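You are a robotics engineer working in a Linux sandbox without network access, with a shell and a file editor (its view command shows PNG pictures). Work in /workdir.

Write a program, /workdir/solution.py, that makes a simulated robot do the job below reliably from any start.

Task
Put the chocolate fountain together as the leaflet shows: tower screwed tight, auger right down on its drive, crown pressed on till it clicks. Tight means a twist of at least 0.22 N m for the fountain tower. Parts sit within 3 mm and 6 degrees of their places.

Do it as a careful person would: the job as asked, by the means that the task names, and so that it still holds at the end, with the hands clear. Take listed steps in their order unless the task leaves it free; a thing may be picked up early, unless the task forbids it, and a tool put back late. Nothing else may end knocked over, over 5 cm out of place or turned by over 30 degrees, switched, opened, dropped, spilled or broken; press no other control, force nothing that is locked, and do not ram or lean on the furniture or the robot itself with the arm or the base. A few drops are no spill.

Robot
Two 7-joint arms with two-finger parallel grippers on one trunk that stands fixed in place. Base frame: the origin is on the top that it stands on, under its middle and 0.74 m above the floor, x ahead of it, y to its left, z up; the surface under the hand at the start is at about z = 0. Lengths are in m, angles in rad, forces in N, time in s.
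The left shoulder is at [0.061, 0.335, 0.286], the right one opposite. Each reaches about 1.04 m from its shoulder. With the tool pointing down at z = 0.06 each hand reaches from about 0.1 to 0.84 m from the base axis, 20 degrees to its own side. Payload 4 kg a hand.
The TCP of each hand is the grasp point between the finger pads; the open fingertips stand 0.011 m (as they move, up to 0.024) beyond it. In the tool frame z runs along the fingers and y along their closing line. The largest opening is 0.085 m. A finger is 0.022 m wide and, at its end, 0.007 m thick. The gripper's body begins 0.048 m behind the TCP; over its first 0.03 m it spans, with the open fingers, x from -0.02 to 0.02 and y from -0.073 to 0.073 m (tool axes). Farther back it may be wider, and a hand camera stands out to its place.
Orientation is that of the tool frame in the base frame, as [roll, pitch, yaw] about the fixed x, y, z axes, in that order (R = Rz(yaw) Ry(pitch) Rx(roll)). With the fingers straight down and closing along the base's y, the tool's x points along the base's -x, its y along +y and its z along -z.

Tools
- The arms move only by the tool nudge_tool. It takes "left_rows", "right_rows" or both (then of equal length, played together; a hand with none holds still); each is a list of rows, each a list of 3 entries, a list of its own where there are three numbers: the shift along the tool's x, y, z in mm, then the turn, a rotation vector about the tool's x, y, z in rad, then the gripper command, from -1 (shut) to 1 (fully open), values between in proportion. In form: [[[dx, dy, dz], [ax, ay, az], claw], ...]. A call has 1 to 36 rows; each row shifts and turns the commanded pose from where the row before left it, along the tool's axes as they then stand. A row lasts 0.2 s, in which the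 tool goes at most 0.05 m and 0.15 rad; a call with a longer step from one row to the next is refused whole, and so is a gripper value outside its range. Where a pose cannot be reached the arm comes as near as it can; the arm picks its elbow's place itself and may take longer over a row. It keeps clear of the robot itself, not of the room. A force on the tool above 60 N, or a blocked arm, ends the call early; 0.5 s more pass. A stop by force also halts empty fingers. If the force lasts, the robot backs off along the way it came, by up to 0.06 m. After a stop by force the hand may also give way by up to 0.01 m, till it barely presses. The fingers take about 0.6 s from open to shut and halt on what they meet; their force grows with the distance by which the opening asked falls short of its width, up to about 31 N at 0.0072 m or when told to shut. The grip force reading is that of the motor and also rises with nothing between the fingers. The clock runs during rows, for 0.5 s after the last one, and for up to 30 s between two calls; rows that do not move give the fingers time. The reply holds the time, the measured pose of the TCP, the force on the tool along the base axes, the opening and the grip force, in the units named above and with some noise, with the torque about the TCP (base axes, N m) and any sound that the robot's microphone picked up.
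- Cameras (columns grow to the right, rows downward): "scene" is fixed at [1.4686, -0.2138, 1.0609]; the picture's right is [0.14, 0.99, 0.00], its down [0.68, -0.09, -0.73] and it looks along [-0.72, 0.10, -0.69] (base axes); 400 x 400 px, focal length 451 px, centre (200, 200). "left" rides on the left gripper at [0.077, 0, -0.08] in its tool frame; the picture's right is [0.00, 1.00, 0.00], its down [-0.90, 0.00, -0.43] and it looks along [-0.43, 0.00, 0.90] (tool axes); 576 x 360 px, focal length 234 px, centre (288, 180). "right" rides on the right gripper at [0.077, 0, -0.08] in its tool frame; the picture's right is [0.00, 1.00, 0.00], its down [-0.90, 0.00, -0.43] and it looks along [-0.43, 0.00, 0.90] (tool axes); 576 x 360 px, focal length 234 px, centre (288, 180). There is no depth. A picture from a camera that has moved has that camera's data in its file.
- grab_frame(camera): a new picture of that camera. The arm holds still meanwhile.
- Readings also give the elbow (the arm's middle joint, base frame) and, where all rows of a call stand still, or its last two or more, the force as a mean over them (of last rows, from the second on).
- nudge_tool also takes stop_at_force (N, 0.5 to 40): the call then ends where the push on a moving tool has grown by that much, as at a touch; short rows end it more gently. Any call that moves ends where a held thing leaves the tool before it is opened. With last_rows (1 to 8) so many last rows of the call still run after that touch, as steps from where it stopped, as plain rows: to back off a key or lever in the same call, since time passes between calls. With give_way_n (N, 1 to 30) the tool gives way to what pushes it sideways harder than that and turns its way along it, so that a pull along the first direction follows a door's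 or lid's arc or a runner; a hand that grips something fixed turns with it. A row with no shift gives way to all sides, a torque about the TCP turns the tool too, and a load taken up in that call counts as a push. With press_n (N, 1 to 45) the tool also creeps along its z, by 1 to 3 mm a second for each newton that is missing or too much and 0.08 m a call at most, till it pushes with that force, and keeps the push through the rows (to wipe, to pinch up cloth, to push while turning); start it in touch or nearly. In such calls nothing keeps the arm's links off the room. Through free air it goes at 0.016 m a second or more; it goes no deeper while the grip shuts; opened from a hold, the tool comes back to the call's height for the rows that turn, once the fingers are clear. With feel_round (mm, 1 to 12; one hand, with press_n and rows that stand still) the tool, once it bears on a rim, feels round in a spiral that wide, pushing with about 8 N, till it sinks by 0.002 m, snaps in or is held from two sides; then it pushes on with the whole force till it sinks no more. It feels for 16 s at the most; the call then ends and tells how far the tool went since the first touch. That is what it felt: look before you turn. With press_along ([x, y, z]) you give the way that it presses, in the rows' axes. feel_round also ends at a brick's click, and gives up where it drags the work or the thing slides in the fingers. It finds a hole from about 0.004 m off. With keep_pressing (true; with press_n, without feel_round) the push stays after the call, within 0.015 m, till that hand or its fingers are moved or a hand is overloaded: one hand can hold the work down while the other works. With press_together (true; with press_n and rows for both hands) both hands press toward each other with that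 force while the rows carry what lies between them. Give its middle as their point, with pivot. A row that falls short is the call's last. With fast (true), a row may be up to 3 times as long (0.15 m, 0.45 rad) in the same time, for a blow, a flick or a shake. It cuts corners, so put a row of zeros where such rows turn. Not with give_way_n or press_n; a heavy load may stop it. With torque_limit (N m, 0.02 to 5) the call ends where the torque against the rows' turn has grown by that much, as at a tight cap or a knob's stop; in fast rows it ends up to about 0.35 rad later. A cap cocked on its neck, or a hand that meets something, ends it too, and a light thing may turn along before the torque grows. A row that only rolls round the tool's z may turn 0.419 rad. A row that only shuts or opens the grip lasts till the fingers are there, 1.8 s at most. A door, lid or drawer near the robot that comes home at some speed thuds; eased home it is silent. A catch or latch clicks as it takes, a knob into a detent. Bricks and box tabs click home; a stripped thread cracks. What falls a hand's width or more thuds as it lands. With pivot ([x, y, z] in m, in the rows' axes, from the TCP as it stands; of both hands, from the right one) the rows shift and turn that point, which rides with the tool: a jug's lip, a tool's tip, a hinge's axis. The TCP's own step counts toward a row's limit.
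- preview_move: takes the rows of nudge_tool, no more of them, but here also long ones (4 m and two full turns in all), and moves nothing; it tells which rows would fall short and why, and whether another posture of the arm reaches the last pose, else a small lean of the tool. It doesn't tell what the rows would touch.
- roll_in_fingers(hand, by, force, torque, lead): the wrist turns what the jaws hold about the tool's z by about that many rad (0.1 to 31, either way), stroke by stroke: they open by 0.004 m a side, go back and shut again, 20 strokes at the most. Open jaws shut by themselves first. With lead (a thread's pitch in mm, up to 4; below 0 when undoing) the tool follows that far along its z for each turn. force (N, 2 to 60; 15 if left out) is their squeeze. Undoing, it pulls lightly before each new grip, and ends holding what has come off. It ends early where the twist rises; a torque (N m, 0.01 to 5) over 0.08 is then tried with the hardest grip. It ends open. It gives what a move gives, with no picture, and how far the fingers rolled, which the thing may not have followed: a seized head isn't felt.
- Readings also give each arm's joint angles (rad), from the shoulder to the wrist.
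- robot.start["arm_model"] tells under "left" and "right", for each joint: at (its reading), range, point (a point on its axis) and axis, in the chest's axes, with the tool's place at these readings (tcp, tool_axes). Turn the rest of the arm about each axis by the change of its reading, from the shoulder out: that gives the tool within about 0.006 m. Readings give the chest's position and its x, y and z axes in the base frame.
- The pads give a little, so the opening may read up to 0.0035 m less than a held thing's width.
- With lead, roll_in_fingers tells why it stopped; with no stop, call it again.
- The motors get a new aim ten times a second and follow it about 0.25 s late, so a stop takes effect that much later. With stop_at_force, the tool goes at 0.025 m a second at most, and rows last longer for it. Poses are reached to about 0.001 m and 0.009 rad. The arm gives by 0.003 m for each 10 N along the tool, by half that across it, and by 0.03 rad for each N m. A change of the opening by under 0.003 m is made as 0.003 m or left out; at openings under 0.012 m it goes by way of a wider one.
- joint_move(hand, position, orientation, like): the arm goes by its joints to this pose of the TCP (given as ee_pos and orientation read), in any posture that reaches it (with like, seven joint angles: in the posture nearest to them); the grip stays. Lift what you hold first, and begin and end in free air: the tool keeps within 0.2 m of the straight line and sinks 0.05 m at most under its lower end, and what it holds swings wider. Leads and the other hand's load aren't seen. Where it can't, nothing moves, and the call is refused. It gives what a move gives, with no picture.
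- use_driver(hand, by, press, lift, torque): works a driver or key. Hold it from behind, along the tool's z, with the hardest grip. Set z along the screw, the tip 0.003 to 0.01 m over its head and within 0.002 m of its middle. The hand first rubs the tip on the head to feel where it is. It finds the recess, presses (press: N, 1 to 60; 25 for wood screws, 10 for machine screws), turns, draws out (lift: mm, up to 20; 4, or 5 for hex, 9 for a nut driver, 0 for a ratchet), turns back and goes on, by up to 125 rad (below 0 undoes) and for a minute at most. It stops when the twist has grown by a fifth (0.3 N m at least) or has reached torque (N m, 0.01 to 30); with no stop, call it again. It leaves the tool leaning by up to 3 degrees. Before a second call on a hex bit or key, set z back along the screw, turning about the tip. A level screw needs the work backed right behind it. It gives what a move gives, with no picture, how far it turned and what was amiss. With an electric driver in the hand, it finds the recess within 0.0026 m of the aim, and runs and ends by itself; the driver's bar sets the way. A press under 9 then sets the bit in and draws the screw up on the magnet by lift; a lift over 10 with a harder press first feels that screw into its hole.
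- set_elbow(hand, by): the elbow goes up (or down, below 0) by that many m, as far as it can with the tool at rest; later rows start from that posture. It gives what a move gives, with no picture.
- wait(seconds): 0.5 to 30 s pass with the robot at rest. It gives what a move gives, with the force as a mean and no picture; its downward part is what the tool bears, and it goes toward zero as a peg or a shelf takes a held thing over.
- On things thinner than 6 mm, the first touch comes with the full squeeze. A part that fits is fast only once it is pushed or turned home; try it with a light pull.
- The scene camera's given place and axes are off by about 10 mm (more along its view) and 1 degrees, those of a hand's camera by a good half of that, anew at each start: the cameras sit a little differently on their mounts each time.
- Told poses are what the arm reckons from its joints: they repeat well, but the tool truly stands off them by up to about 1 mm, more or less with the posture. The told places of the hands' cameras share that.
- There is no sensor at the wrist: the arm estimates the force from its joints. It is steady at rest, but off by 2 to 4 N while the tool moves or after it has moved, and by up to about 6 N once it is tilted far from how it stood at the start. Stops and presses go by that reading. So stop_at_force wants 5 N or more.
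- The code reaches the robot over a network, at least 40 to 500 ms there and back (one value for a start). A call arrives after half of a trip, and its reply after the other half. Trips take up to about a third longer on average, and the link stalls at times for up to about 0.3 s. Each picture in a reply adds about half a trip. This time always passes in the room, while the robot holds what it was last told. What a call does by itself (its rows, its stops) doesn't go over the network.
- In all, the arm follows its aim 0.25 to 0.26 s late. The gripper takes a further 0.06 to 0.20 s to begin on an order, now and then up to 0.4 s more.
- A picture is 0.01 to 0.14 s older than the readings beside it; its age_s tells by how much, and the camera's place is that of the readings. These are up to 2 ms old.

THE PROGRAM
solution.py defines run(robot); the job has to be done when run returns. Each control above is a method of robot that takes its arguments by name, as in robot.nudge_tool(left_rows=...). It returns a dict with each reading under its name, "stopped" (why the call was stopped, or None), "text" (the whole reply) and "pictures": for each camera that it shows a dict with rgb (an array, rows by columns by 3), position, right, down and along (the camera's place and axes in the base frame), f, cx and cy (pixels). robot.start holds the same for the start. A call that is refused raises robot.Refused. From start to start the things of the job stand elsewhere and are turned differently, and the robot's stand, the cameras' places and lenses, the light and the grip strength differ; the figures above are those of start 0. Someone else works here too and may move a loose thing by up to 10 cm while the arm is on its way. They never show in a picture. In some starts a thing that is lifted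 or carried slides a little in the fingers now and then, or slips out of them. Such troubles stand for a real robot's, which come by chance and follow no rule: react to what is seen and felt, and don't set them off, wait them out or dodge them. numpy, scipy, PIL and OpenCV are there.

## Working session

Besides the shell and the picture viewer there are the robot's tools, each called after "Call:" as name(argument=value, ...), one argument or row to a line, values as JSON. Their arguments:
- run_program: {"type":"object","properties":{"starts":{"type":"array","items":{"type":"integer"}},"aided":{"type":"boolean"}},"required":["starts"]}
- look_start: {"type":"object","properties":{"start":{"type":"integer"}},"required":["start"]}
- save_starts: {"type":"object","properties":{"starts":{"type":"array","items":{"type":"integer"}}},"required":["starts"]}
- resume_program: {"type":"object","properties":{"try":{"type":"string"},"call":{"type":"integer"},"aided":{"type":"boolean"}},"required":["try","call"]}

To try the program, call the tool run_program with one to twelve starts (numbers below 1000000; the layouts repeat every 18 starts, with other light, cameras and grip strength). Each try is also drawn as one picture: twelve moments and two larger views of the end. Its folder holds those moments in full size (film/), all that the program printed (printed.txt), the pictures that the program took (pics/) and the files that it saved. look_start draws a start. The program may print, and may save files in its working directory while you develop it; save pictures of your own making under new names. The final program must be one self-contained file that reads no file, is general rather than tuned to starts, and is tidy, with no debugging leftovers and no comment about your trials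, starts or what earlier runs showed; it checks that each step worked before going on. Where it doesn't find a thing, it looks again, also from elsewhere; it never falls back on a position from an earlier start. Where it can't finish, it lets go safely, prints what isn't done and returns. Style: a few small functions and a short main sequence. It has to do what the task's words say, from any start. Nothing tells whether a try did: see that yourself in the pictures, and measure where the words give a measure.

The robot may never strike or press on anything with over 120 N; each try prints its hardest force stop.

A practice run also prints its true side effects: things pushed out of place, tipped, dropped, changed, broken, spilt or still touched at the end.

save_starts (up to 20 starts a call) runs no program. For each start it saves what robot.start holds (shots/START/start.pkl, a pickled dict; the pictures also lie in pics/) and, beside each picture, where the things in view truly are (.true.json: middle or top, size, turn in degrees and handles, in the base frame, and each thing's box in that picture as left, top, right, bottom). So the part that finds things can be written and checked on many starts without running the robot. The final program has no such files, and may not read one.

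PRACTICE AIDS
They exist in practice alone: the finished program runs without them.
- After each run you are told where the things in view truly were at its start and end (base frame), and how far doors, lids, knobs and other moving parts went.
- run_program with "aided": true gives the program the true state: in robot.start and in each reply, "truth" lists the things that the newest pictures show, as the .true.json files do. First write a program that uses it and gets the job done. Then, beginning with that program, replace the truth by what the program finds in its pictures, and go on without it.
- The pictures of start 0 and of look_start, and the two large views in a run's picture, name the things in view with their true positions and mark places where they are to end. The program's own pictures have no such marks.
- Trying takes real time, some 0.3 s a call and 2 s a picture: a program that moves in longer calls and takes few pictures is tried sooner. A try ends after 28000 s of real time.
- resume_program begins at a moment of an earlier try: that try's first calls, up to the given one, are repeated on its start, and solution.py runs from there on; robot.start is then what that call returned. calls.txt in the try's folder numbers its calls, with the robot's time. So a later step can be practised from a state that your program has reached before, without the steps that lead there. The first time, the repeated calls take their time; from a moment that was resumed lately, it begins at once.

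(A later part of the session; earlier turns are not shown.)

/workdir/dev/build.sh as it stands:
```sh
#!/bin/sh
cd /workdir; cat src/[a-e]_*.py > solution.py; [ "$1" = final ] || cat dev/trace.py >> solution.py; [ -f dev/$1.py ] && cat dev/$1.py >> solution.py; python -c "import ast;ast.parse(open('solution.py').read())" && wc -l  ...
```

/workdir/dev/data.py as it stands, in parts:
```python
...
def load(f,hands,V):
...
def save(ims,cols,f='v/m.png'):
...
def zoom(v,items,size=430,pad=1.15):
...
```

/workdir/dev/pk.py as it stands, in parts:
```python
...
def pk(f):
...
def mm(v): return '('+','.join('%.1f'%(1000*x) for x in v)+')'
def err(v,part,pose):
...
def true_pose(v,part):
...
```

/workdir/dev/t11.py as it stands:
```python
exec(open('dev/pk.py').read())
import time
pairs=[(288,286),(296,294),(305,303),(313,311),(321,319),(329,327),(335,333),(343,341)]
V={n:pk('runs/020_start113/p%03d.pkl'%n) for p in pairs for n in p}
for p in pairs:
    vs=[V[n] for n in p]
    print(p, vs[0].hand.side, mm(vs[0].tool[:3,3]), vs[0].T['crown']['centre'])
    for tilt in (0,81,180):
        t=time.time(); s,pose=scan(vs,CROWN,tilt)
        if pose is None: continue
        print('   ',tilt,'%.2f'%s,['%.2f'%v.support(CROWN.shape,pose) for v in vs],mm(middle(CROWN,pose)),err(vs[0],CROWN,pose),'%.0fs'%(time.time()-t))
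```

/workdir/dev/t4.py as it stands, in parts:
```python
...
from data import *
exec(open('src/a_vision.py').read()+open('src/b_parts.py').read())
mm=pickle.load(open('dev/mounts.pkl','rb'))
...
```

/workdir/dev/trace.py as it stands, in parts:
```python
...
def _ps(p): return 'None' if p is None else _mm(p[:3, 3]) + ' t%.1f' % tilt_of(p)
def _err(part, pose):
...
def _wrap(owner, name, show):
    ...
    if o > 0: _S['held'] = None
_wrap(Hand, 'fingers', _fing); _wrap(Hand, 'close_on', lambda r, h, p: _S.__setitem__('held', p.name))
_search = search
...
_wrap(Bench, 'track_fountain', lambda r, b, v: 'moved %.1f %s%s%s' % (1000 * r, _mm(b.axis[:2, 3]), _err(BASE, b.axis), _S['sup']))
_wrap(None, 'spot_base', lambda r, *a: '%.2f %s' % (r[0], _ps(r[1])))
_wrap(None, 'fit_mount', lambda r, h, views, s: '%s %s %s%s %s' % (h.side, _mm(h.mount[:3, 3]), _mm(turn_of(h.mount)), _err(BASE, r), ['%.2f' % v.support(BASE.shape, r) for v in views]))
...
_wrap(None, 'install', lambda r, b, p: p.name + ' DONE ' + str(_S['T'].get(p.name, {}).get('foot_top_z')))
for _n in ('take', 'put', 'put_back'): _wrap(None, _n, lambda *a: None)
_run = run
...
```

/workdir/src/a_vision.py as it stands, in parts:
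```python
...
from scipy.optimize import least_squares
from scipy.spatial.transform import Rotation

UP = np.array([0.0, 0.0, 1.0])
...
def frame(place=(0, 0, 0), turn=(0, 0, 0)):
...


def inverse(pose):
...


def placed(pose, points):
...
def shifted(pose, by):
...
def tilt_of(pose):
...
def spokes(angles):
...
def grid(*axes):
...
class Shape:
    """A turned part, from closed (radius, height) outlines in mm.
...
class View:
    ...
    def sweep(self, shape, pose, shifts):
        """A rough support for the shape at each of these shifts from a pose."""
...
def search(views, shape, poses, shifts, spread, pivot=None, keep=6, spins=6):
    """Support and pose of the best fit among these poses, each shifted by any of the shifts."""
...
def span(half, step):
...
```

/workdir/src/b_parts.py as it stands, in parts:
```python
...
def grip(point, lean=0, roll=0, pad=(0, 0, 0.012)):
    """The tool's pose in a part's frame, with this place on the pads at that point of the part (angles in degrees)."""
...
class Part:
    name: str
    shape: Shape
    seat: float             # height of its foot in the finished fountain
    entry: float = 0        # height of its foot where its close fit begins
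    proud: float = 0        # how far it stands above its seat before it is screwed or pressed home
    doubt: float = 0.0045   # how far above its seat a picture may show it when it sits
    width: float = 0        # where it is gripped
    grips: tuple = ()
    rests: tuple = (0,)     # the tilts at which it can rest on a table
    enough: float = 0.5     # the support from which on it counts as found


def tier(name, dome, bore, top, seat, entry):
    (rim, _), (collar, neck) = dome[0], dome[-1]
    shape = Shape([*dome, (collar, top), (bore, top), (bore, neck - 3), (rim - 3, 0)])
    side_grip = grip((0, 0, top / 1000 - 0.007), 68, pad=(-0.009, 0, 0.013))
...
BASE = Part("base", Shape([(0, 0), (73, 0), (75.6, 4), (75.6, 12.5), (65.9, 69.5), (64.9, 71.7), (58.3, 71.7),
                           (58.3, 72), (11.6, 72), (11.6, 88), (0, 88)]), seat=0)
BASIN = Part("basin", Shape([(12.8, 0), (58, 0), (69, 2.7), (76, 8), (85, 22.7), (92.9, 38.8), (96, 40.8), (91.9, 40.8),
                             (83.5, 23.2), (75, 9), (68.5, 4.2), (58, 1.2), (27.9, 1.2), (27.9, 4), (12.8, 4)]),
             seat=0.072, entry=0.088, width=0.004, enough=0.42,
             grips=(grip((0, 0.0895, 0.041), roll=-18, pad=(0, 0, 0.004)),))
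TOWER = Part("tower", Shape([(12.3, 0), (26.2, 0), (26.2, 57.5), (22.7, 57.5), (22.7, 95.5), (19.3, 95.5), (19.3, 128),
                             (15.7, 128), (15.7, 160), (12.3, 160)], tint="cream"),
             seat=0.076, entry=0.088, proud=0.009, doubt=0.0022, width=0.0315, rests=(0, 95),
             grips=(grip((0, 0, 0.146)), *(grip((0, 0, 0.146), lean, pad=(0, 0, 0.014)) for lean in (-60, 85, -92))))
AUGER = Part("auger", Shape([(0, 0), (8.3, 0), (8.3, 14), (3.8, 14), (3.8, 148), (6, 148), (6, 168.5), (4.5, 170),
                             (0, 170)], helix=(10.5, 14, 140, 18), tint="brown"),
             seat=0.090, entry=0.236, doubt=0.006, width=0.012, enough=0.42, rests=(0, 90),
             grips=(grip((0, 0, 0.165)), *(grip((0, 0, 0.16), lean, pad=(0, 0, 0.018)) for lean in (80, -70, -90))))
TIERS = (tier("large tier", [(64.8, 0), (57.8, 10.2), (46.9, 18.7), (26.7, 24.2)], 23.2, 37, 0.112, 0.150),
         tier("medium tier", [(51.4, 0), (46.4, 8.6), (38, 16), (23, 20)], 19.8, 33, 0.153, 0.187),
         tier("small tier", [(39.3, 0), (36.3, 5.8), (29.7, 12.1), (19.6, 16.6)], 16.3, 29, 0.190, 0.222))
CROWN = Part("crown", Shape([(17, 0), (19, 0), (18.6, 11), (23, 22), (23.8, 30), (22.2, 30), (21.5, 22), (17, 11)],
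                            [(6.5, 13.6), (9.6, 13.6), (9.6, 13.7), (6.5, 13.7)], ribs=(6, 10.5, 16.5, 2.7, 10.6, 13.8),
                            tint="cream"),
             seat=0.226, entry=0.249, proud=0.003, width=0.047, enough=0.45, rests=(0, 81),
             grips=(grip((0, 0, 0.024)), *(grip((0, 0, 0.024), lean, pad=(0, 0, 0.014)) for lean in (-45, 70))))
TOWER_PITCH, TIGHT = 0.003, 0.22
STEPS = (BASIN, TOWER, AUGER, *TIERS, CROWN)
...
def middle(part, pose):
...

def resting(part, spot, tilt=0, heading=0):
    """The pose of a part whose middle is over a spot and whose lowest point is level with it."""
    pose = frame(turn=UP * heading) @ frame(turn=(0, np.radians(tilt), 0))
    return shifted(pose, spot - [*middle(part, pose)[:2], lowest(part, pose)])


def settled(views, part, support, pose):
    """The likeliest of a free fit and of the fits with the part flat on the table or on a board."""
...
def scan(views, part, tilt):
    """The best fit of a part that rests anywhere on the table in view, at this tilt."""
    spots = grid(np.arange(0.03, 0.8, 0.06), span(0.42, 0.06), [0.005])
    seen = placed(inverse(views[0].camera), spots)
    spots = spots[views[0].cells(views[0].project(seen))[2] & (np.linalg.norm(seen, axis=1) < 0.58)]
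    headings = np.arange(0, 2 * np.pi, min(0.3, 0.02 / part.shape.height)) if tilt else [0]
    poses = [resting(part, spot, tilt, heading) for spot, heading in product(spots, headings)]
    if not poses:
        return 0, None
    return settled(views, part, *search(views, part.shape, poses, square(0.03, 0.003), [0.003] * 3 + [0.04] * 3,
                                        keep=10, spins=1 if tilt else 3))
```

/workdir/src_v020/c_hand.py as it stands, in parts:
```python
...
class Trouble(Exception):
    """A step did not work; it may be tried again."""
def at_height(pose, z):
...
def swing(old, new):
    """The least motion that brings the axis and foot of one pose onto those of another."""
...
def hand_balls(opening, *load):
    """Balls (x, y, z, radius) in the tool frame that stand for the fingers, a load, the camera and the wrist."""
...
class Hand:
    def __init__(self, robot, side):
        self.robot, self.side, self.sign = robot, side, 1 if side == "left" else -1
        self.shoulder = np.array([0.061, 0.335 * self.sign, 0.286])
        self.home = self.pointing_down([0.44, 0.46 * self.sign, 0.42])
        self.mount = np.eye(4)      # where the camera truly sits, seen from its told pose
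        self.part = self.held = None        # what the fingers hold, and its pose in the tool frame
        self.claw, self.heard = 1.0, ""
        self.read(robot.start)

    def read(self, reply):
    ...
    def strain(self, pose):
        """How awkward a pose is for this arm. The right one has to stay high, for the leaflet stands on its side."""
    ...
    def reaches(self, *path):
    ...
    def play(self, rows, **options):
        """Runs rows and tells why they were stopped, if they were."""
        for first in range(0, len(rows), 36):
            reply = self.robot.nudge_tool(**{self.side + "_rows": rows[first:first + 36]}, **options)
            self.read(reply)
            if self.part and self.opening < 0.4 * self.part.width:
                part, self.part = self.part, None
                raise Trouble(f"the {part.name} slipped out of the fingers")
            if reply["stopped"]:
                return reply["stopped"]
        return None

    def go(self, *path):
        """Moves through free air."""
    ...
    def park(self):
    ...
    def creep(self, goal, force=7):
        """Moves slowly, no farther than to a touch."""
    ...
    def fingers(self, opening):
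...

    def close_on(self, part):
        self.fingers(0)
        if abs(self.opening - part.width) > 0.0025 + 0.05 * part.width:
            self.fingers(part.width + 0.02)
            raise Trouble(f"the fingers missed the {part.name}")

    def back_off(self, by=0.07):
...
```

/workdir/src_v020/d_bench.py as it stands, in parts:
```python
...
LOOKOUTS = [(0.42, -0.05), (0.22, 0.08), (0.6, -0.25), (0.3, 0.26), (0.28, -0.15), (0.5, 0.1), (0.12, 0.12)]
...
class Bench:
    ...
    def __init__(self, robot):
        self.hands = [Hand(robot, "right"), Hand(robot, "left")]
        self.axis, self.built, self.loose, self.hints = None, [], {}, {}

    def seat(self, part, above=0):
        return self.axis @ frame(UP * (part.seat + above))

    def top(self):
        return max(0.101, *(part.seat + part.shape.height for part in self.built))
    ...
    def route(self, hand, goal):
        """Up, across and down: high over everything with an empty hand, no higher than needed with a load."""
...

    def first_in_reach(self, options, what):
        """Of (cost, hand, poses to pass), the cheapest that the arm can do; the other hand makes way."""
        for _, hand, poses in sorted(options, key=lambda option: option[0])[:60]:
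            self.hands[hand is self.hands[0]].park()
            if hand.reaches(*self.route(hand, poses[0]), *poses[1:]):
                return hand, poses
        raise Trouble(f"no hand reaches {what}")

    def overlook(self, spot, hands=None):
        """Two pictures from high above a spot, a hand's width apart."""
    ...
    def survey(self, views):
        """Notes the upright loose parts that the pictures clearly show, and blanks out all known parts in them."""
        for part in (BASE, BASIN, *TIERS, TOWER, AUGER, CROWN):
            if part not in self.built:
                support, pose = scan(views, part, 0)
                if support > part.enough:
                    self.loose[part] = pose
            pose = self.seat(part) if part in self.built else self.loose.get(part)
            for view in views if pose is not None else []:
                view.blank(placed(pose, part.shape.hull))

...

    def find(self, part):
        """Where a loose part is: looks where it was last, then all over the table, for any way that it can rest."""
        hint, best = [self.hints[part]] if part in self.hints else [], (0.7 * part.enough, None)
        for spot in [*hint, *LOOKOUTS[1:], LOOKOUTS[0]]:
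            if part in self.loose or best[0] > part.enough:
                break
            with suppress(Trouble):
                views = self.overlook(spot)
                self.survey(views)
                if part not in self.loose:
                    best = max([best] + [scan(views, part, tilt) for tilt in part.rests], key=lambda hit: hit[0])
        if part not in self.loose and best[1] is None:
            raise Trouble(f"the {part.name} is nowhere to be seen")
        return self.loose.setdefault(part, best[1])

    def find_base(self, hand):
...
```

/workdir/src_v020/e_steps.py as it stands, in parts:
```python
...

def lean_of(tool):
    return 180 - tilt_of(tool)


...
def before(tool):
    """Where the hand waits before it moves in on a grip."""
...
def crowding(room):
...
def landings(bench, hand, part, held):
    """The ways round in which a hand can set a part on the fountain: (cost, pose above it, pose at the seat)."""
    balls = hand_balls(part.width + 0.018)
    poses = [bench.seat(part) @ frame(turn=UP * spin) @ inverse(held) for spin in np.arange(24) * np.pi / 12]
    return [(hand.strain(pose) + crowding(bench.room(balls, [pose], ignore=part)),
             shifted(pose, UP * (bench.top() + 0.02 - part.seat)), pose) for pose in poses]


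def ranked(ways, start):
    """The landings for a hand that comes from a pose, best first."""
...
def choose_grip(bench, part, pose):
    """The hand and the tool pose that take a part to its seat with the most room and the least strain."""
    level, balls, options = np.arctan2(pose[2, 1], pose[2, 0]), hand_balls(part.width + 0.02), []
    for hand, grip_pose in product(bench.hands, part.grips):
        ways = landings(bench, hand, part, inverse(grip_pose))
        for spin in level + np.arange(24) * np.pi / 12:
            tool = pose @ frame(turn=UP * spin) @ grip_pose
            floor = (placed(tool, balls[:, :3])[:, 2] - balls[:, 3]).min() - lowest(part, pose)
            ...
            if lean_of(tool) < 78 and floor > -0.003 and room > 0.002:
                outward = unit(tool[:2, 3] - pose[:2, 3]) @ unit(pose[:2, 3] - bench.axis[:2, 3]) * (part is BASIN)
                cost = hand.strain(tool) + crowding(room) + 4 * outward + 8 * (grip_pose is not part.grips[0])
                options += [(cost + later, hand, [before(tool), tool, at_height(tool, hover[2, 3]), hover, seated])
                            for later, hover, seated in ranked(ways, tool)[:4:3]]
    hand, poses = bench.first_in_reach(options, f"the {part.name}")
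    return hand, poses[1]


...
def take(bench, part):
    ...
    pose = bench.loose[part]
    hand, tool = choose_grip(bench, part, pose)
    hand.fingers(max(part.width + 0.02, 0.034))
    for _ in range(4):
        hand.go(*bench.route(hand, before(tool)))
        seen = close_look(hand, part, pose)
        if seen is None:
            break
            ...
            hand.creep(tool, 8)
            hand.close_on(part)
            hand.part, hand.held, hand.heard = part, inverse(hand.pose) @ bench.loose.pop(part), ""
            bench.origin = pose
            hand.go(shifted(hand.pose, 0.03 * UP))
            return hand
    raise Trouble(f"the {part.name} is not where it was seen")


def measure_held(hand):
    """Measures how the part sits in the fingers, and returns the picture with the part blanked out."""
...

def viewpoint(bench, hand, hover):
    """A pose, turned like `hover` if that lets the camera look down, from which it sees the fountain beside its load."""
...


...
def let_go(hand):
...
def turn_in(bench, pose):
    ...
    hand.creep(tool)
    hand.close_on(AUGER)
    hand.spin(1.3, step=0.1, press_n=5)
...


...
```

```bash
cd /workdir && python - <<'EOF'
s=open('src/b_parts.py').read()
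a=s.index('CROWN = Part('); b=s.index('             seat=0.226')
s=s[:a]+'''CROWN = Part("crown", Shape([(15.8, 0), (19.2, 0), (23.8, 22), (24, 30), (22.2, 30), (21.5, 22), (15.8, 11)],
                            [(6.7, 10.7), (9.4, 10.7), (9.4, 13.7), (6.7, 13.7)], ribs=(6, 10.5, 16, 2.7, 10.6, 13.8),
                            tint="cream"),
'''+s[b:]
open('src/b_parts.py','w').write(s)
EOF
python dev/t11.py; cat dev/t8.py | head -40
```

```text
(288, 286) right (351.3,-36.3,320.4) [0.384, 0.029, 0.022]
    0 0.36 ['0.39', '0.33'] (384.1,30.5,12.4) (0.1,1.5,-9.6) t7.6/162 4s
    81 0.48 ['0.50', '0.47'] (420.6,-382.6,30.4) (36.6,-411.6,8.4) t81.0/162 21s
    180 0.42 ['0.45', '0.39'] (383.7,31.0,20.5) (-0.3,2.0,-1.5) t171.3/162 20s
(296, 294) left (220.4,80.7,320.0) [0.384, 0.029, 0.022]
    0 0.30 ['0.27', '0.34'] (377.7,27.8,23.0) (-6.3,-1.2,1.0) t0.0/162 3s
    81 0.34 ['0.39', '0.29'] (374.6,34.7,30.4) (-9.4,5.7,8.4) t81.0/162 15s
    180 0.57 ['0.61', '0.54'] (385.7,29.3,23.1) (1.7,0.3,1.1) t172.5/162 17s
(305, 303) right (539.2,-250.2,319.6) [0.384, 0.029, 0.022]
    0 0.35 ['0.40', '0.31'] (415.6,-374.4,23.0) (31.6,-403.4,1.0) t0.0/162 3s
    81 0.43 ['0.45', '0.41'] (421.6,-370.4,30.4) (37.6,-399.4,8.4) t81.0/162 15s
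    180 0.39 ['0.46', '0.31'] (415.7,-365.5,30.4) (31.7,-394.5,8.4) t81.0/162 15s
(313, 311) left (299.3,260.4,319.9) [0.384, 0.029, 0.022]
    0 0.25 ['0.20', '0.31'] (384.4,37.7,23.0) (0.4,8.7,1.0) t0.0/162 2s
    81 0.35 ['0.29', '0.42'] (384.9,44.8,30.4) (0.9,15.8,8.4) t81.0/162 13s
    180 0.44 ['0.48', '0.40'] (385.8,30.6,24.4) (1.8,1.6,2.4) t172.9/162 13s
(321, 319) right (280.3,-150.4,320.1) [0.384, 0.029, 0.022]
    0 0.29 ['0.28', '0.29'] (427.9,-387.9,23.0) (43.9,-416.9,1.0) t0.0/162 3s
    81 0.43 ['0.45', '0.41'] (431.5,-381.8,30.4) (47.5,-410.8,8.4) t81.0/162 15s
    180 0.48 ['0.47', '0.49'] (421.5,-378.8,30.4) (37.5,-407.8,8.4) t81.0/162 16s
(329, 327) left (499.2,100.6,320.2) [0.384, 0.029, 0.022]
    0 0.27 ['0.34', '0.21'] (394.7,33.5,23.0) (10.7,4.5,1.0) t0.0/162 3s
    81 0.41 ['0.49', '0.33'] (394.4,34.9,30.4) (10.4,5.9,8.4) t81.0/162 16s
    180 0.40 ['0.39', '0.41'] (382.6,30.9,17.1) (-1.4,1.9,-4.9) t174.4/162 17s
(335, 333) left (119.3,120.5,319.4) [0.384, 0.029, 0.022]
    0 0.20 ['0.17', '0.23'] (362.2,28.4,23.0) (-21.8,-0.6,1.0) t0.0/162 2s
    81 0.34 ['0.29', '0.38'] (379.3,28.8,30.4) (-4.7,-0.2,8.4) t81.0/162 11s
    180 0.48 ['0.43', '0.53'] (386.4,29.3,20.2) (2.4,0.3,-1.8) t171.0/162 12s
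(343, 341) right (419.2,-50.6,319.5) [0.384, 0.029, 0.022]
    0 0.26 ['0.22', '0.29'] (389.9,35.2,23.0) (5.9,6.2,1.0) t0.0/162 3s
    81 0.50 ['0.51', '0.50'] (426.3,-392.0,30.4) (42.3,-421.0,8.4) t81.0/162 19s
    180 0.42 ['0.42', '0.42'] (382.9,30.4,16.4) (-1.1,1.4,-5.6) t171.7/162 21s
exec(open('dev/pk.py').read())
import time
half=int(sys.argv[1]); out=[]
fs=[f for f in sorted(glob.glob('runs/01[45]*/p*.pkl'))]
sel=[]
for f in fs:
    o=pickle.load(open(f,'rb'))
    if o['pose'][2,3]>0.3 and o['opening']>0.08 and not o['part'] and o['pose'][0,3]>0.1: sel.append(f)
seen=set(); s2=[]
for f in sel:
    o=pickle.load(open(f,'rb')); k=(f.split('/')[1],tuple(np.round(o['pose'][:2,3],2)))
    if k not in seen: seen.add(k); s2.append(f)
print(len(s2),flush=True)
_search=search
for f in s2[half::2]:
    v=pk(f); v.hand.mount=[m for m in (pickle.load(open(g,'rb')) for g in sorted(glob.glob(f[:-8]+'p*.pkl'))[::-1]) if m['side']==v.hand.side][0]['mount']
    if np.abs(v.hand.mount-np.eye(4)).max()==0: continue
    for part in (BASIN,*TIERS,TOWER,AUGER,CROWN):
        t=v.T.get(part.name)
        if t is None: continue
        if t['foot_top_z'][0]>0.05:
            v.blank(placed(true_pose(v,part),part.shape.hull))
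    v.blank(placed(true_pose(v,BASE),BASE.shape.hull))
    for part in (BASIN,*TIERS,TOWER,AUGER,CROWN):
        t=v.T.get(part.name)
        for tilts in ([0],part.rests[1:])+(([0],) if part is CROWN else ()):
            if tilts!=[0] and (part in (BASIN,*TIERS) or (part is AUGER) or (part is TOWER and hash(f)%8 and 'start4' not in f)): continue
            t0=time.time(); s,p=scan([v],part,tilts[0])
            if p is None: continue
            true=t is not None and np.linalg.norm(placed(p,UP*t['size'][2]/2)-t['centre'])<0.015
            col=v.colouring(part.shape,placed(inverse(v.camera)@p,part.shape.body))
            vis=-1
            if t is not None and t['foot_top_z'][0]<0.05: vis=v.cells(v.project(placed(inverse(v.camera)@true_pose(v,part),part.shape.hull)))[2].mean()
            print(f[9:-4],part.name.split()[0],'up' if tilts==[0] else 'ly',int(true),'%.2f %.2f %.2f %.0f'%(s,col,vis,time.time()-t0),mm(middle(part,p)),flush=True)
            if true and tilts==[0] and s>part.enough: v.blank(placed(p,part.shape.hull))
```

```bash
cd /workdir && grep -h "scan auger\|look p" runs/020_start118/log.txt | sed -n '14,48p' | cut -c1-110; echo; for r in 108 109 110 111 112 113 115 116 121 123 124; do echo -n "$r: "; grep -h "scan " runs/020_start$r/log.txt | awk '$1<700{ if ($4=="tier") printf "%s:%s ", $3,$5; else printf "%s:%s ", $3,$4}' | cut -c1-260; echo; done
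```

```text
  88 look p049 [0.3s]
  91 look p052 [0.3s]
  94 look p055 [0.3s]
 106 look p061 [0.3s]
 108 look p063 [0.3s]
 108 scan auger 0.39 (118.9,184.3,8.0) t0.0 ERR(1.9,-2.7,-0.0) tt0 [2.2s]
 128 look p070 [0.3s]
 130 look p072 [0.3s]
 145 look p076 [0.3s]
 155 look p082 [0.3s]
 160 look p084 [0.3s]
 169 look p090 [0.3s]
 176 look p094 [0.3s]
 186 look p100 [0.3s]
 190 look p102 [0.3s]
 199 look p108 [0.3s]
 203 look p112 [0.3s]
 310 look p147 [0.3s]
 321 look p153 [0.3s]
 323 look p155 [0.3s]
 323 scan auger 0.38 (118.9,184.8,8.0) t0.0 ERR(1.9,-2.2,-0.0) tt0 [1.9s]
 323 scan auger 0.38 (118.9,184.8,8.0) t0.0 ERR(1.9,-2.2,-0.0) tt0 [1.9s]
 364 look p162 [0.3s]
 366 look p164 [0.3s]
 404 look p170 [0.3s]
 406 look p172 [0.3s]
 406 scan auger 0.41 (121.3,186.4,8.0) t0.0 ERR(4.3,-0.6,-0.0) tt0 [1.8s]
 406 scan auger 0.41 (121.3,186.4,8.0) t0.0 ERR(4.3,-0.6,-0.0) tt0 [1.6s]
 446 look p178 [0.3s]
 448 look p180 [0.3s]
 448 scan auger 0.34 (117.9,187.4,-0.0) t0.0 ERR(0.9,0.4,-8.0) tt0 [2.2s]
 448 scan auger 0.34 (117.9,187.4,-0.0) t0.0 ERR(0.9,0.4,-8.0) tt0 [2.2s]
 448 scan auger 0.33 (641.1,-510.4,18.5) t90.0 ERR(464.0,-637.3,-74.5) tt0 [34.6s]
 488 look p186 [0.3s]
 490 look p188 [0.3s]

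108: large:0.81 medium:0.65 small:0.59 tower:0.75 auger:0.49 crown:0.57 basin:0.72 large:0.70 small:0.36 crown:0.33 basin:0.78 small:0.37 crown:0.35 

109: large:0.63 medium:0.61 small:0.42 tower:0.62 auger:0.40 crown:0.47 basin:0.76 large:0.78 medium:0.33 small:0.36 crown:0.34 large:0.61 medium:0.59 small:0.43 auger:0.42 crown:0.49 small:0.43 crown:0.43 small:0.43 small:0.40 crown:0.40 small:0.40 small:0.61 crow

110: large:0.86 medium:0.70 small:0.59 tower:0.74 auger:0.49 crown:0.63 basin:0.82 large:0.71 

111: large:0.74 medium:0.68 small:0.51 tower:0.68 auger:0.48 crown:0.61 basin:0.56 large:0.32 small:0.34 crown:0.33 large:0.50 medium:0.62 small:0.61 crown:0.50 auger:0.40 large:0.71 medium:0.66 small:0.50 crown:0.60 auger:0.57 

112: large:0.78 medium:0.60 small:0.50 auger:0.47 crown:0.56 basin:0.70 large:0.70 small:0.37 crown:0.34 basin:0.74 large:0.68 small:0.38 crown:0.34 basin:0.77 large:0.67 small:0.33 crown:0.33 large:0.76 medium:0.60 small:0.52 auger:0.46 crown:0.54 large:0.68 small

113: large:0.79 medium:0.49 small:0.52 tower:0.74 auger:0.50 crown:0.60 basin:0.72 large:0.64 small:0.37 crown:0.34 medium:0.56 small:0.54 crown:0.62 small:0.72 crown:0.61 crown:0.39 crown:0.31 crown:0.31 crown:0.39 crown:0.35 crown:0.35 crown:0.44 crown:0.30 crown

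115: large:0.74 medium:0.59 small:0.53 tower:0.65 auger:0.43 crown:0.55 basin:0.74 large:0.74 medium:0.33 small:0.35 crown:0.32 medium:0.63 small:0.70 crown:0.54 

116: large:0.66 medium:0.68 small:0.54 tower:0.65 auger:0.44 crown:0.49 basin:0.70 large:0.74 medium:0.32 small:0.38 crown:0.34 

121: large:0.84 medium:0.67 small:0.50 tower:0.76 auger:0.56 crown:0.63 basin:0.74 large:0.68 

123: large:0.73 medium:0.55 small:0.61 tower:0.66 auger:0.45 crown:0.56 basin:0.73 large:0.63 medium:0.30 small:0.43 

124: large:0.79 medium:0.69 small:0.66 tower:0.73 auger:0.49 crown:0.61 basin:0.76 large:0.66 medium:0.35 small:0.42 crown:0.33 crown:0.58 
```

```bash
cd /workdir && python - <<'EOF'
def sub(f,*pairs):
    s=open(f).read()
    for a,b in pairs:
        assert s.count(a)==1,(f,a,s.count(a))
        s=s.replace(a,b)
    open(f,'w').write(s)

sub('src/b_parts.py',
('''    grips: tuple = ()
    rests: tuple = (0,)     # the tilts at which it can rest on a table
    enough: float = 0.5     # the support from which on it counts as found
''','''    grips: tuple = ()
    underside: tuple = ()   # the width and the grips for when it has fallen upside down
    rests: tuple = (0,)     # the tilts at which it can rest on a table
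    enough: float = 0.5     # the support from which on it counts as found

    def holds(self, pose):
        return self.underside if overturned(pose) else (self.width, self.grips)
'''),
('''enough=0.45, rests=(0, 81),
             grips=(grip((0, 0, 0.024)), *(grip((0, 0, 0.024), lean, pad=(0, 0, 0.014)) for lean in (-45, 70))))
''','''enough=0.45, rests=(0, 180, 81),
             grips=(grip((0, 0, 0.024)), *(grip((0, 0, 0.024), lean, pad=(0, 0, 0.014)) for lean in (-45, 70))),
             underside=(0.046, [grip((0, 0, 0.014), lean) for lean in (180, 155, 205, 130, 230)]))
'''),
('''def resting(part, spot''','''def overturned(pose):
    return tilt_of(pose) > 135


def headings(part, tilt):
    return np.arange(0, 2 * np.pi, min(0.3, 0.02 / part.shape.height)) if tilt % 180 else [0]


def resting(part, spot'''),
('''    headings = np.arange(0, 2 * np.pi, min(0.3, 0.02 / part.shape.height)) if tilt else [0]
    poses = [resting(part, spot, tilt, heading) for spot, heading in product(spots, headings)]
''','''    poses = [resting(part, spot, tilt, heading) for spot, heading in product(spots, headings(part, tilt))]
'''),
('''spins=1 if tilt else 3))
''','''spins=1 if tilt % 180 else 3))


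def study(views, part, spot):
    """The best fit of a part near a spot: at any of its rests, or tipped from one by the edge of a board."""
    tips = span(int(0.055 / max(part.shape.radius, part.shape.height / 2)) * 9, 9)
    tilts = [rest + tip for rest, tip in product(part.rests, tips) if 0 <= rest + tip <= 180]
    poses = [resting(part, np.r_[spot[:2], 0], tilt, heading) for tilt in tilts for heading in headings(part, tilt)]
    shifts = grid(span(0.015, 0.003), span(0.015, 0.003), [0.001, 0.007])
    return settled(views, part, *search(views, part.shape, poses, shifts, [0.002] * 3 + [0.04] * 3, keep=10, spins=2))
'''))

sub('src/c_hand.py',
('''        self.claw, self.heard = 1.0, ""
''','''        self.claw, self.width, self.heard = 1.0, 0.0, ""
'''),
('self.opening < 0.4 * self.part.width','self.opening < 0.4 * self.width'),
('''    def close_on(self, part):
        self.fingers(0)
        if abs(self.opening - part.width) > 0.0025 + 0.05 * part.width:
            self.fingers(part.width + 0.02)
            raise Trouble(f"the fingers missed the {part.name}")
''','''    def close_on(self, part, width):
        self.fingers(0)
        if abs(self.opening - width) > 0.0025 + 0.05 * width:
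            self.fingers(width + 0.02)
            raise Trouble(f"the fingers missed the {part.name}")

    def grasp(self, part, pose, width):
        self.close_on(part, width)
        self.part, self.held, self.width, self.heard = part, inverse(self.pose) @ pose, width, ""
'''))

sub('src/d_bench.py',
('''        self.axis, self.built, self.loose, self.hints = None, [], {}, {}
''','''        self.axis, self.built, self.loose, self.hints = None, [], {}, {}
        self.origin = None      # where the part in hand came from

    def other(self, hand):
        return self.hands[hand is self.hands[0]]
'''),
('self.hands[hand is self.hands[0]].park()','self.other(hand).park()'),
('''    def first_in_reach(''','''    def approach(self, hand, goal):
        """Follows the route, and feels its way down the last stretch."""
        *way, _ = self.route(hand, goal)
        if way:
            hand.go(*way)
        if hand.creep(goal, 15):
            raise Trouble(f"something is in the {hand.side} hand's way")

    def first_in_reach('''),
('''        """Notes the upright loose parts that the pictures clearly show, and blanks out all known parts in them."""''',
 '''        """Notes the untouched parts that the pictures clearly show, and blanks out all known parts in them."""'''),
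('''            if part not in self.built:
                support, pose = scan''','''            if part not in self.built and part not in self.hints:
                support, pose = scan'''),
('''    def find(self, part):
        """Where a loose part is: looks where it was last, then all over the table, for any way that it can rest."""
        hint, best = [self.hints[part]] if part in self.hints else [], (0.7 * part.enough, None)
        for spot in [*hint, *LOOKOUTS[1:], LOOKOUTS[0]]:
            if part in self.loose or best[0] > part.enough:
                break
            with suppress(Trouble):
                views = self.overlook(spot)
                self.survey(views)
                if part not in self.loose:
                    best = max([best] + [scan(views, part, tilt) for tilt in part.rests], key=lambda hit: hit[0])
        if part not in self.loose and best[1] is None:
            raise Trouble(f"the {part.name} is nowhere to be seen")
        return self.loose.setdefault(part, best[1])
''','''    def confirm(self, part, views, support, pose):
        """Notes a doubtful find if new pictures from above it show the part too; a drawing of it fails this test."""
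        if support > 0.7 * part.enough:
            closer = self.overlook(middle(part, pose))
            _, pose = study(closer + views, part, middle(part, pose))
            if min(sum(view.support(part.shape, pose) for view in pair) / 2 for pair in (views, closer)) > 0.7 * part.enough:
                self.loose[part] = pose

    def find(self, part):
        """Finds a loose part: looks where it was last, then all over the table, for any way that it can rest."""
        spots = ([self.hints[part]] if part in self.hints else []) + LOOKOUTS[1:] + LOOKOUTS[:1]
        while spots and part not in self.loose:
            with suppress(Trouble):
                views = self.overlook(spots.pop(0))
                self.survey(views)
                for tilt in part.rests:
                    if part not in self.loose:
                        self.confirm(part, views, *scan(views, part, tilt))
        if part not in self.loose:
            raise Trouble(f"the {part.name} is nowhere to be seen")
'''))

sub('src/e_steps.py',
('''    level, balls, options = np.arctan2(pose[2, 1], pose[2, 0]), hand_balls(part.width + 0.02), []
    for hand, grip_pose in product(bench.hands, part.grips):
        ways = landings(bench, hand, part, inverse(grip_pose))
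        for spin in level + np.arange(24) * np.pi / 12:
''','''    width, grips = part.holds(pose)
    level, balls, options = np.arctan2(pose[2, 1], pose[2, 0]), hand_balls(width + 0.02), []
    for hand, grip_pose in product(bench.hands, grips):
        ways = [] if overturned(pose) else landings(bench, hand, part, inverse(grip_pose))
        for spin in level + SPINS:
'''),
('''8 * (grip_pose is not part.grips[0])
                options += [(cost + later, hand, [before(tool), tool, at_height(tool, hover[2, 3]), hover, seated])
                            for later, hover, seated in ranked(ways, tool)[:4:3]]
''','''8 * (grip_pose is not grips[0])
                onward = [(later, [at_height(tool, hover[2, 3]), hover, seated])
                          for later, hover, seated in ranked(ways, tool)[:4:3]] or [(0, [])]
                options += [(cost + later, hand, [before(tool), tool, *path]) for later, path in onward]
'''),
('for spin in np.arange(24) * np.pi / 12]','for spin in SPINS]'),
('''def lean_of(tool):''','''SPINS = np.arange(24) * np.pi / 12
MEETING_PLACE = (0.45, 0.15, 0.38)


def lean_of(tool):'''),
('''    hand, tool = choose_grip(bench, part, pose)
    hand.fingers(max(part.width + 0.02, 0.034))
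    for _ in range(4):
        hand.go(*bench.route(hand, before(tool)))
''','''    (hand, tool), (width, _) = choose_grip(bench, part, pose), part.holds(pose)
    hand.fingers(max(width + 0.02, 0.034))
    for _ in range(4):
        bench.approach(hand, before(tool))
'''),
('''            hand.close_on(part)
            hand.part, hand.held, hand.heard = part, inverse(hand.pose) @ bench.loose.pop(part), ""
            bench.origin = pose
            hand.go(shifted(hand.pose, 0.03 * UP))
            return hand
''','''            hand.grasp(part, pose, width)
            bench.origin = bench.loose.pop(part)
            hand.go(shifted(hand.pose, 0.03 * UP))
            return hand_over(bench, hand) if overturned(pose) else hand
'''),
('hand.close_on(AUGER)','hand.close_on(AUGER, AUGER.width)'),
('''def viewpoint(''','''def meetings(bench, giver, taker):
    """The ways for one hand to offer its part to the other: (cost, the giver's pose, the taker's as seen from it)."""
    mine, theirs = hand_balls(giver.width + 0.02), hand_balls(giver.part.width + 0.02)
    grips = [giver.held @ frame(turn=UP * spin) @ giver.part.grips[0] for spin in SPINS]
    rooms = [(cdist(mine[:, :3], placed(pose, theirs[:, :3])) - mine[:, 3:] - theirs[:, 3]).min() for pose in grips]
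    offers = [frame(MEETING_PLACE, turn) for turn in Rotation.random(3000, 0).as_rotvec()]
    for offer in sorted(offers, key=giver.strain)[:600]:
        cost = giver.strain(offer) + crowding(bench.room(mine, [offer]))
        yield from ((cost + taker.strain(offer @ pose) + crowding(room), offer, pose)
                    for pose, room in zip(grips, rooms) if room > 0.7 * max(rooms))


def hand_over(bench, giver):
    """Passes an overturned part to the other hand, which takes it by its usual grip; returns that hand."""
    part, taker, back = giver.part, bench.other(giver), frame(-0.08 * UP)
    measure_held(giver)
    for _, offer, pose in sorted(meetings(bench, giver, taker), key=lambda way: way[0])[:30]:
        if giver.reaches(*bench.route(giver, offer)) and taker.reaches(offer @ pose @ back, offer @ pose):
            expected = offer @ giver.held
            giver.go(*bench.route(giver, offer))
            measure_held(giver)
            tool = swing(expected, giver.pose @ giver.held) @ offer @ pose
            taker.fingers(part.width + 0.02)
            taker.go(tool @ back)
            taker.creep(tool, 8)
            taker.grasp(part, giver.pose @ giver.held, part.width)
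            bench.origin = frame(middle(part, bench.origin) * [1, 1, 0])
            let_go(giver)
            return taker
    raise Trouble(f"the hands can't meet to turn the {part.name} over")


def viewpoint('''))
sub('src/a_vision.py',('from scipy.spatial.transform','from scipy.spatial.distance import cdist\nfrom scipy.spatial.transform'))
sub('dev/trace.py',("lambda r, h, p: _S.__setitem__('held', p.name))","lambda r, h, p, w: _S.__setitem__('held', p.name))"),
("_wrap(None, 'spot_base'","_wrap(None, 'study', lambda r, v, p, s: '%s %.2f %s%s %s' % (p.name, r[0], _ps(r[1]), _err(p, r[1]), ['%.2f' % x.support(p.shape, r[1]) for x in v]))\n_wrap(None, 'spot_base'"),
("('take', 'put', 'put_back')","('take', 'put', 'put_back', 'hand_over')"))
EOF
cat > dev/t14.py <<'EOF'
exec(open('dev/pk.py').read())
import time
pairs=[(288,286),(296,294),(305,303),(321,319),(329,327),(343,341)]
V={n:pk('runs/020_start113/p%03d.pkl'%n) for p in pairs for n in p}
for a,b,spot in [(0,1,(0.384,0.03)),(0,4,(0.394,0.035)),(0,2,(0.4206,-0.3826)),(5,2,(0.426,-0.392)),(3,2,(0.4215,-0.379)),(5,3,(0.426,-0.392))]:
    vs=[V[n] for n in pairs[b]+pairs[a]]; t=time.time()
    s,pose=study(vs,CROWN,np.array(spot))
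    print(pairs[a],pairs[b],'%.2f'%s,['%.2f'%v.support(CROWN.shape,pose) for v in vs],err(vs[0],CROWN,pose),'%.0fs'%(time.time()-t),flush=True)
EOF
python dev/t14.py
```

```text
(288, 286) (296, 294) 0.60 ['0.72', '0.67', '0.53', '0.48'] (0.7,0.7,0.2) t161.9/162 6s
(288, 286) (329, 327) 0.49 ['0.52', '0.43', '0.53', '0.49'] (0.6,0.9,-0.3) t160.7/162 6s
(288, 286) (305, 303) 0.37 ['0.35', '0.38', '0.39', '0.38'] (44.9,-405.2,8.4) t81.0/162 6s
(343, 341) (305, 303) 0.41 ['0.37', '0.45', '0.44', '0.40'] (33.1,-406.0,8.7) t95.5/162 6s
(321, 319) (305, 303) 0.34 ['0.31', '0.33', '0.34', '0.38'] (33.8,-398.4,8.4) t81.0/162 6s
(343, 341) (321, 319) 0.50 ['0.46', '0.45', '0.55', '0.53'] (42.3,-411.9,8.4) t81.0/162 6s
```

```bash
cd /workdir && cat > dev/t14.py <<'EOF'
exec(open('dev/pk.py').read())
import time
for n in (347,349,355,357,363,365):
    o=pickle.load(open('runs/020_start113/p%03d.pkl'%n,'rb')); print(n,mm(o['pose'][:3,3]),o['T']['leaflet']['centre'])
pairs=[(288,286),(296,294),(305,303),(321,319),(329,327),(343,341)]
V={n:pk('runs/020_start113/p%03d.pkl'%n) for p in pairs for n in p}
ims=[]
for a,b,spot in [(0,1,(0.384,0.03)),(0,4,(0.394,0.035)),(0,2,(0.4206,-0.3826)),(5,2,(0.426,-0.392)),(3,2,(0.4215,-0.379)),(5,3,(0.426,-0.392))]:
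    vs=[V[n] for n in pairs[b]+pairs[a]]; t=time.time()
    s,pose=study(vs,CROWN,np.array(spot))
    off=[np.mean([v.support(CROWN.shape,shifted(pose,d)) for d in 0.005*spokes(np.arange(6.)*1.047)]) for v in vs]
    print(pairs[a],pairs[b],'%.2f'%s,['%.2f'%v.support(CROWN.shape,pose) for v in vs],'ans',['%.2f'%v.sweep(CROWN.shape,pose,np.zeros((1,3)))[0] for v in vs],'off',np.round(off,2),flush=True)
    if a==5: ims+=[zoom(v,[(CROWN.shape,pose)],300,2) for v in vs]
save(ims,4)
EOF
python dev/t14.py
```

```text
347 (412.4,-366.9,94.1) [0.434, -0.507, 0.133]
349 (390.1,-364.3,84.3) [0.426, -0.518, 0.133]
355 (475.2,-337.9,319.8) [0.426, -0.518, 0.133]
357 (406.9,-387.7,320.0) [0.426, -0.518, 0.133]
363 (200.4,-2.9,320.6) [0.426, -0.518, 0.133]
365 (220.3,80.5,319.5) [0.426, -0.518, 0.133]
(288, 286) (296, 294) 0.60 ['0.72', '0.67', '0.53', '0.48'] ans ['0.46', '0.45', '0.36', '0.36'] off [0.26 0.3  0.23 0.24]
(288, 286) (329, 327) 0.49 ['0.52', '0.43', '0.53', '0.49'] ans ['0.39', '0.30', '0.35', '0.34'] off [0.28 0.29 0.23 0.25]
(288, 286) (305, 303) 0.37 ['0.35', '0.38', '0.39', '0.38'] ans ['0.11', '0.11', '0.11', '0.12'] off [0.3  0.31 0.25 0.28]
(343, 341) (305, 303) 0.41 ['0.37', '0.45', '0.44', '0.40'] ans ['0.16', '0.21', '0.26', '0.22'] off [0.31 0.34 0.29 0.2 ]
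(321, 319) (305, 303) 0.34 ['0.31', '0.33', '0.34', '0.38'] ans ['0.13', '0.14', '0.19', '0.21'] off [0.27 0.26 0.3  0.27]
(343, 341) (321, 319) 0.50 ['0.46', '0.45', '0.55', '0.53'] ans ['0.16', '0.18', '0.22', '0.26'] off [0.34 0.4  0.31 0.34]
```

View /workdir/v/m.png

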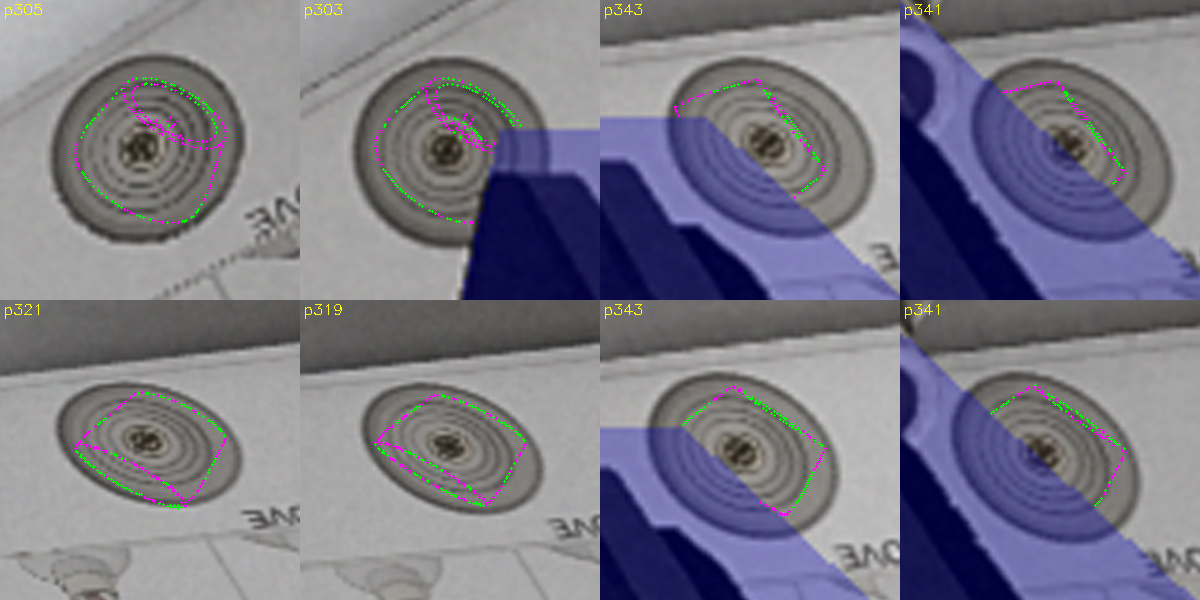

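```bash
cd /workdir && cat > dev/t15.py <<'EOF'
exec(open('dev/pk.py').read())
import re,time
half=int(sys.argv[1])
runs=sorted(glob.glob('runs/020_*')+glob.glob('runs/019_*'))[half::2]
def stats(vs,part,pose):
    ans=np.mean([v.sweep(part.shape,pose,np.zeros((1,3)))[0] for v in vs])
    off=np.mean([v.support(part.shape,shifted(pose,d)) for v in vs for d in 0.005*spokes(np.arange(6.)*1.047)])
    return '%.2f %.2f'%(ans,off)
for r in runs:
    L=open(r+'/log.txt').read().split('\n'); looks=[]; pairs=[]
    for l in L:
        m=re.search(r'look (p\d+)',l)
        if m: looks.append(m.group(1))
        if ' scan ' in l and (looks[-1],looks[-2]) not in pairs: pairs.append((looks[-1],looks[-2]))
    for k,p in enumerate(pairs[:3]):
        vs=[pk('%s/%s.pkl'%(r,n)) for n in p]; T=vs[0].T
        def blank(part):
            t=T.get(part.name)
            if t:
                c=np.array(t['centre']); h=np.array(t['size'])/2
                for v in vs: v.blank(placed(true_pose(v,part),part.shape.hull) if t['tilt']<20 else c+grid([-.09,.09],[-.09,.09],[0]))
        for part in (BASE,BASIN,*TIERS,TOWER,AUGER,CROWN):
            t=T.get(part.name)
            if part is not BASE and t and t['foot_top_z'][0]<0.05:
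                s,pose=scan(vs,part,0 if t['tilt']<30 else part.rests[-1])
                if pose is not None and np.linalg.norm(middle(part,pose)-t['centre'])<0.015: print(r[5:],p[0],part.name.split()[0],t['tilt'],'T %.2f'%s,stats(vs,part,pose),flush=True)
            blank(part)
        if vs[0].hand.side=='right':
            for part,tilt in [(q,0) for q in STEPS]+[(CROWN,180),(CROWN,81)]+[[(TOWER,95),(AUGER,90)][int(r[-1])%2]]:
                s,pose=scan(vs,part,tilt)
                if s>0.25: print(r[5:],p[0],part.name.split()[0],tilt,'F %.2f'%s,stats(vs,part,pose),mm(middle(part,pose)),flush=True)
EOF
export OMP_NUM_THREADS=1 OPENBLAS_NUM_THREADS=1; (python dev/t15.py 0 > v/t15_0.txt 2>&1 &) ; timeout 570 python dev/t15.py 1 > v/t15_1.txt 2>&1; wc -l v/t15_*.txt
```

```text
   97 v/t15_0.txt
  124 v/t15_1.txt
  221 total
```

```bash
cd /workdir && sleep 60; cat v/t15_*.txt > v/t15.txt; python - <<'EOF'
import collections,numpy as np
D=collections.defaultdict(list)
for l in open('/workdir/v/t15.txt'):
    w=l.split()
    if len(w)<8: continue
    D[(w[2],w[4],int(w[3]) if int(w[3])>30 else 0)].append([float(x) for x in w[5:8]])
for k in sorted(D):
    a=np.array(D[k]); f=lambda x:'%.2f/%.2f/%.2f'%(x.min(),np.median(x),x.max())
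    print(k,len(a),'sup',f(a[:,0]),'ans',f(a[:,1]),'sup-off',f(a[:,0]-a[:,2]))
EOF
```

```text
('auger', 'F', 90) 3 sup 0.28/0.29/0.39 ans 0.11/0.18/0.19 sup-off 0.07/0.12/0.13
('auger', 'T', 0) 15 sup 0.40/0.45/0.53 ans 0.26/0.33/0.37 sup-off 0.31/0.36/0.42
('auger', 'T', 90) 1 sup 0.39/0.39/0.39 ans 0.24/0.24/0.24 sup-off 0.18/0.18/0.18
('auger', 'T', 96) 1 sup 0.51/0.51/0.51 ans 0.31/0.31/0.31 sup-off 0.29/0.29/0.29
('basin', 'F', 0) 1 sup 0.29/0.29/0.29 ans 0.13/0.13/0.13 sup-off 0.05/0.05/0.05
('basin', 'T', 0) 16 sup 0.56/0.72/0.86 ans 0.31/0.40/0.44 sup-off 0.28/0.39/0.44
('crown', 'F', 0) 16 sup 0.28/0.34/0.38 ans 0.17/0.20/0.23 sup-off 0.05/0.07/0.13
('crown', 'F', 81) 17 sup 0.29/0.45/0.53 ans 0.15/0.21/0.31 sup-off 0.10/0.15/0.33
('crown', 'F', 180) 15 sup 0.28/0.35/0.43 ans 0.16/0.20/0.27 sup-off 0.03/0.07/0.13
('crown', 'T', 0) 18 sup 0.46/0.58/0.66 ans 0.37/0.41/0.44 sup-off 0.19/0.27/0.36
('large', 'F', 0) 15 sup 0.26/0.30/0.39 ans 0.12/0.14/0.21 sup-off 0.03/0.05/0.09
('large', 'T', 0) 30 sup 0.50/0.74/0.86 ans 0.34/0.46/0.50 sup-off 0.25/0.39/0.47
('medium', 'F', 0) 13 sup 0.25/0.30/0.35 ans 0.12/0.15/0.22 sup-off 0.03/0.05/0.16
('medium', 'T', 0) 21 sup 0.45/0.59/0.70 ans 0.32/0.41/0.48 sup-off 0.24/0.30/0.36
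('small', 'F', 0) 16 sup 0.25/0.36/0.43 ans 0.15/0.18/0.21 sup-off 0.02/0.05/0.11
('small', 'T', 0) 21 sup 0.42/0.56/0.76 ans 0.32/0.38/0.48 sup-off 0.15/0.24/0.40
('tower', 'F', 95) 2 sup 0.31/0.32/0.33 ans 0.12/0.14/0.16 sup-off 0.09/0.10/0.11
('tower', 'T', 0) 13 sup 0.62/0.69/0.76 ans 0.40/0.43/0.51 sup-off 0.32/0.39/0.43
('tower', 'T', 95) 1 sup 0.21/0.21/0.21 ans 0.17/0.17/0.17 sup-off 0.12/0.12/0.12
```

```bash
cd /workdir && grep "crown 81 F" v/t15.txt | sort -k7 -r | head -8; grep "tower 95\|auger 9" v/t15.txt; grep -h "scan tower\|scan auger" runs/020_start112/log.txt runs/020_start111/log.txt runs/019_start9/log.txt runs/017_start4/log.txt | grep "t9\|t8" | cut -c1-120
```

```text
019_start11 p072 crown 81 F 0.53 0.31 0.20 (561.1,-396.6,30.4)
020_start112 p070 crown 81 F 0.46 0.26 0.31 (360.6,-360.8,30.4)
020_start112 p090 crown 81 F 0.43 0.25 0.32 (357.2,-365.0,30.4)
019_start14 p072 crown 81 F 0.44 0.25 0.32 (332.8,-390.9,30.4)
020_start116 p070 crown 81 F 0.49 0.23 0.33 (425.2,-347.9,30.4)
020_start111 p070 crown 81 F 0.50 0.23 0.30 (410.7,-311.8,30.4)
020_start111 p187 crown 81 F 0.47 0.23 0.23 (413.9,-317.4,30.4)
020_start108 p070 crown 81 F 0.49 0.21 0.33 (430.2,-381.9,30.4)
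020_start108 p070 tower 95 F 0.31 0.12 0.22 (396.9,-439.9,32.1)
020_start108 p101 tower 95 F 0.33 0.16 0.22 (450.9,-391.1,32.1)
020_start112 p061 tower 95 T 0.21 0.17 0.09
019_start9 p070 auger 90 F 0.28 0.19 0.16 (363.4,-2.1,18.5)
019_start9 p171 auger 96 T 0.51 0.31 0.22
020_start109 p071 auger 90 F 0.29 0.11 0.22 (498.6,-413.1,18.5)
020_start111 p187 auger 90 T 0.39 0.24 0.21
020_start113 p070 auger 90 F 0.39 0.18 0.26 (399.7,36.8,18.5)
 327 scan tower 0.35 (255.9,47.7,39.1) t95.0 ERR(-0.8,-0.8,0.1) tt95 [26.5s]
 367 scan tower 0.33 (256.4,47.5,39.1) t95.0 ERR(-0.5,-0.5,0.1) tt95 [34.1s]
 408 scan tower 0.36 (255.7,47.8,39.1) t95.0 ERR(-1.2,0.0,0.1) tt95 [28.8s]
 487 scan tower 0.45 (256.2,47.7,39.1) t95.0 ERR(-0.7,-0.5,0.1) tt95 [29.4s]
 346 scan auger 0.40 (350.6,-30.6,18.5) t90.0 ERR(-0.6,0.3,-0.5) tt90 [32.2s]
 387 scan auger 0.57 (231.3,88.4,18.5) t90.0 ERR(0.8,-0.3,-0.5) tt90 [30.4s]
 359 scan auger 0.51 (126.0,126.8,18.5) t90.0 ERR(-2.2,3.6,-5.5) tt96 [23.5s]
 228 scan tower 0.37 (254.7,47.2,39.1) t95.0 ERR(-2.1,-0.9,0.1) tt95 [25.9s]
 268 scan tower 0.33 (256.2,46.9,39.1) t95.0 ERR(-0.6,-1.3,0.1) tt95 [28.0s]
 307 scan tower 0.41 (254.2,47.5,39.1) t95.0 ERR(-2.8,0.0,0.1) tt95 [27.2s]
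 382 scan tower 0.42 (256.2,46.1,39.1) t95.0 ERR(-0.7,-1.9,0.1) tt95 [29.9s]
```

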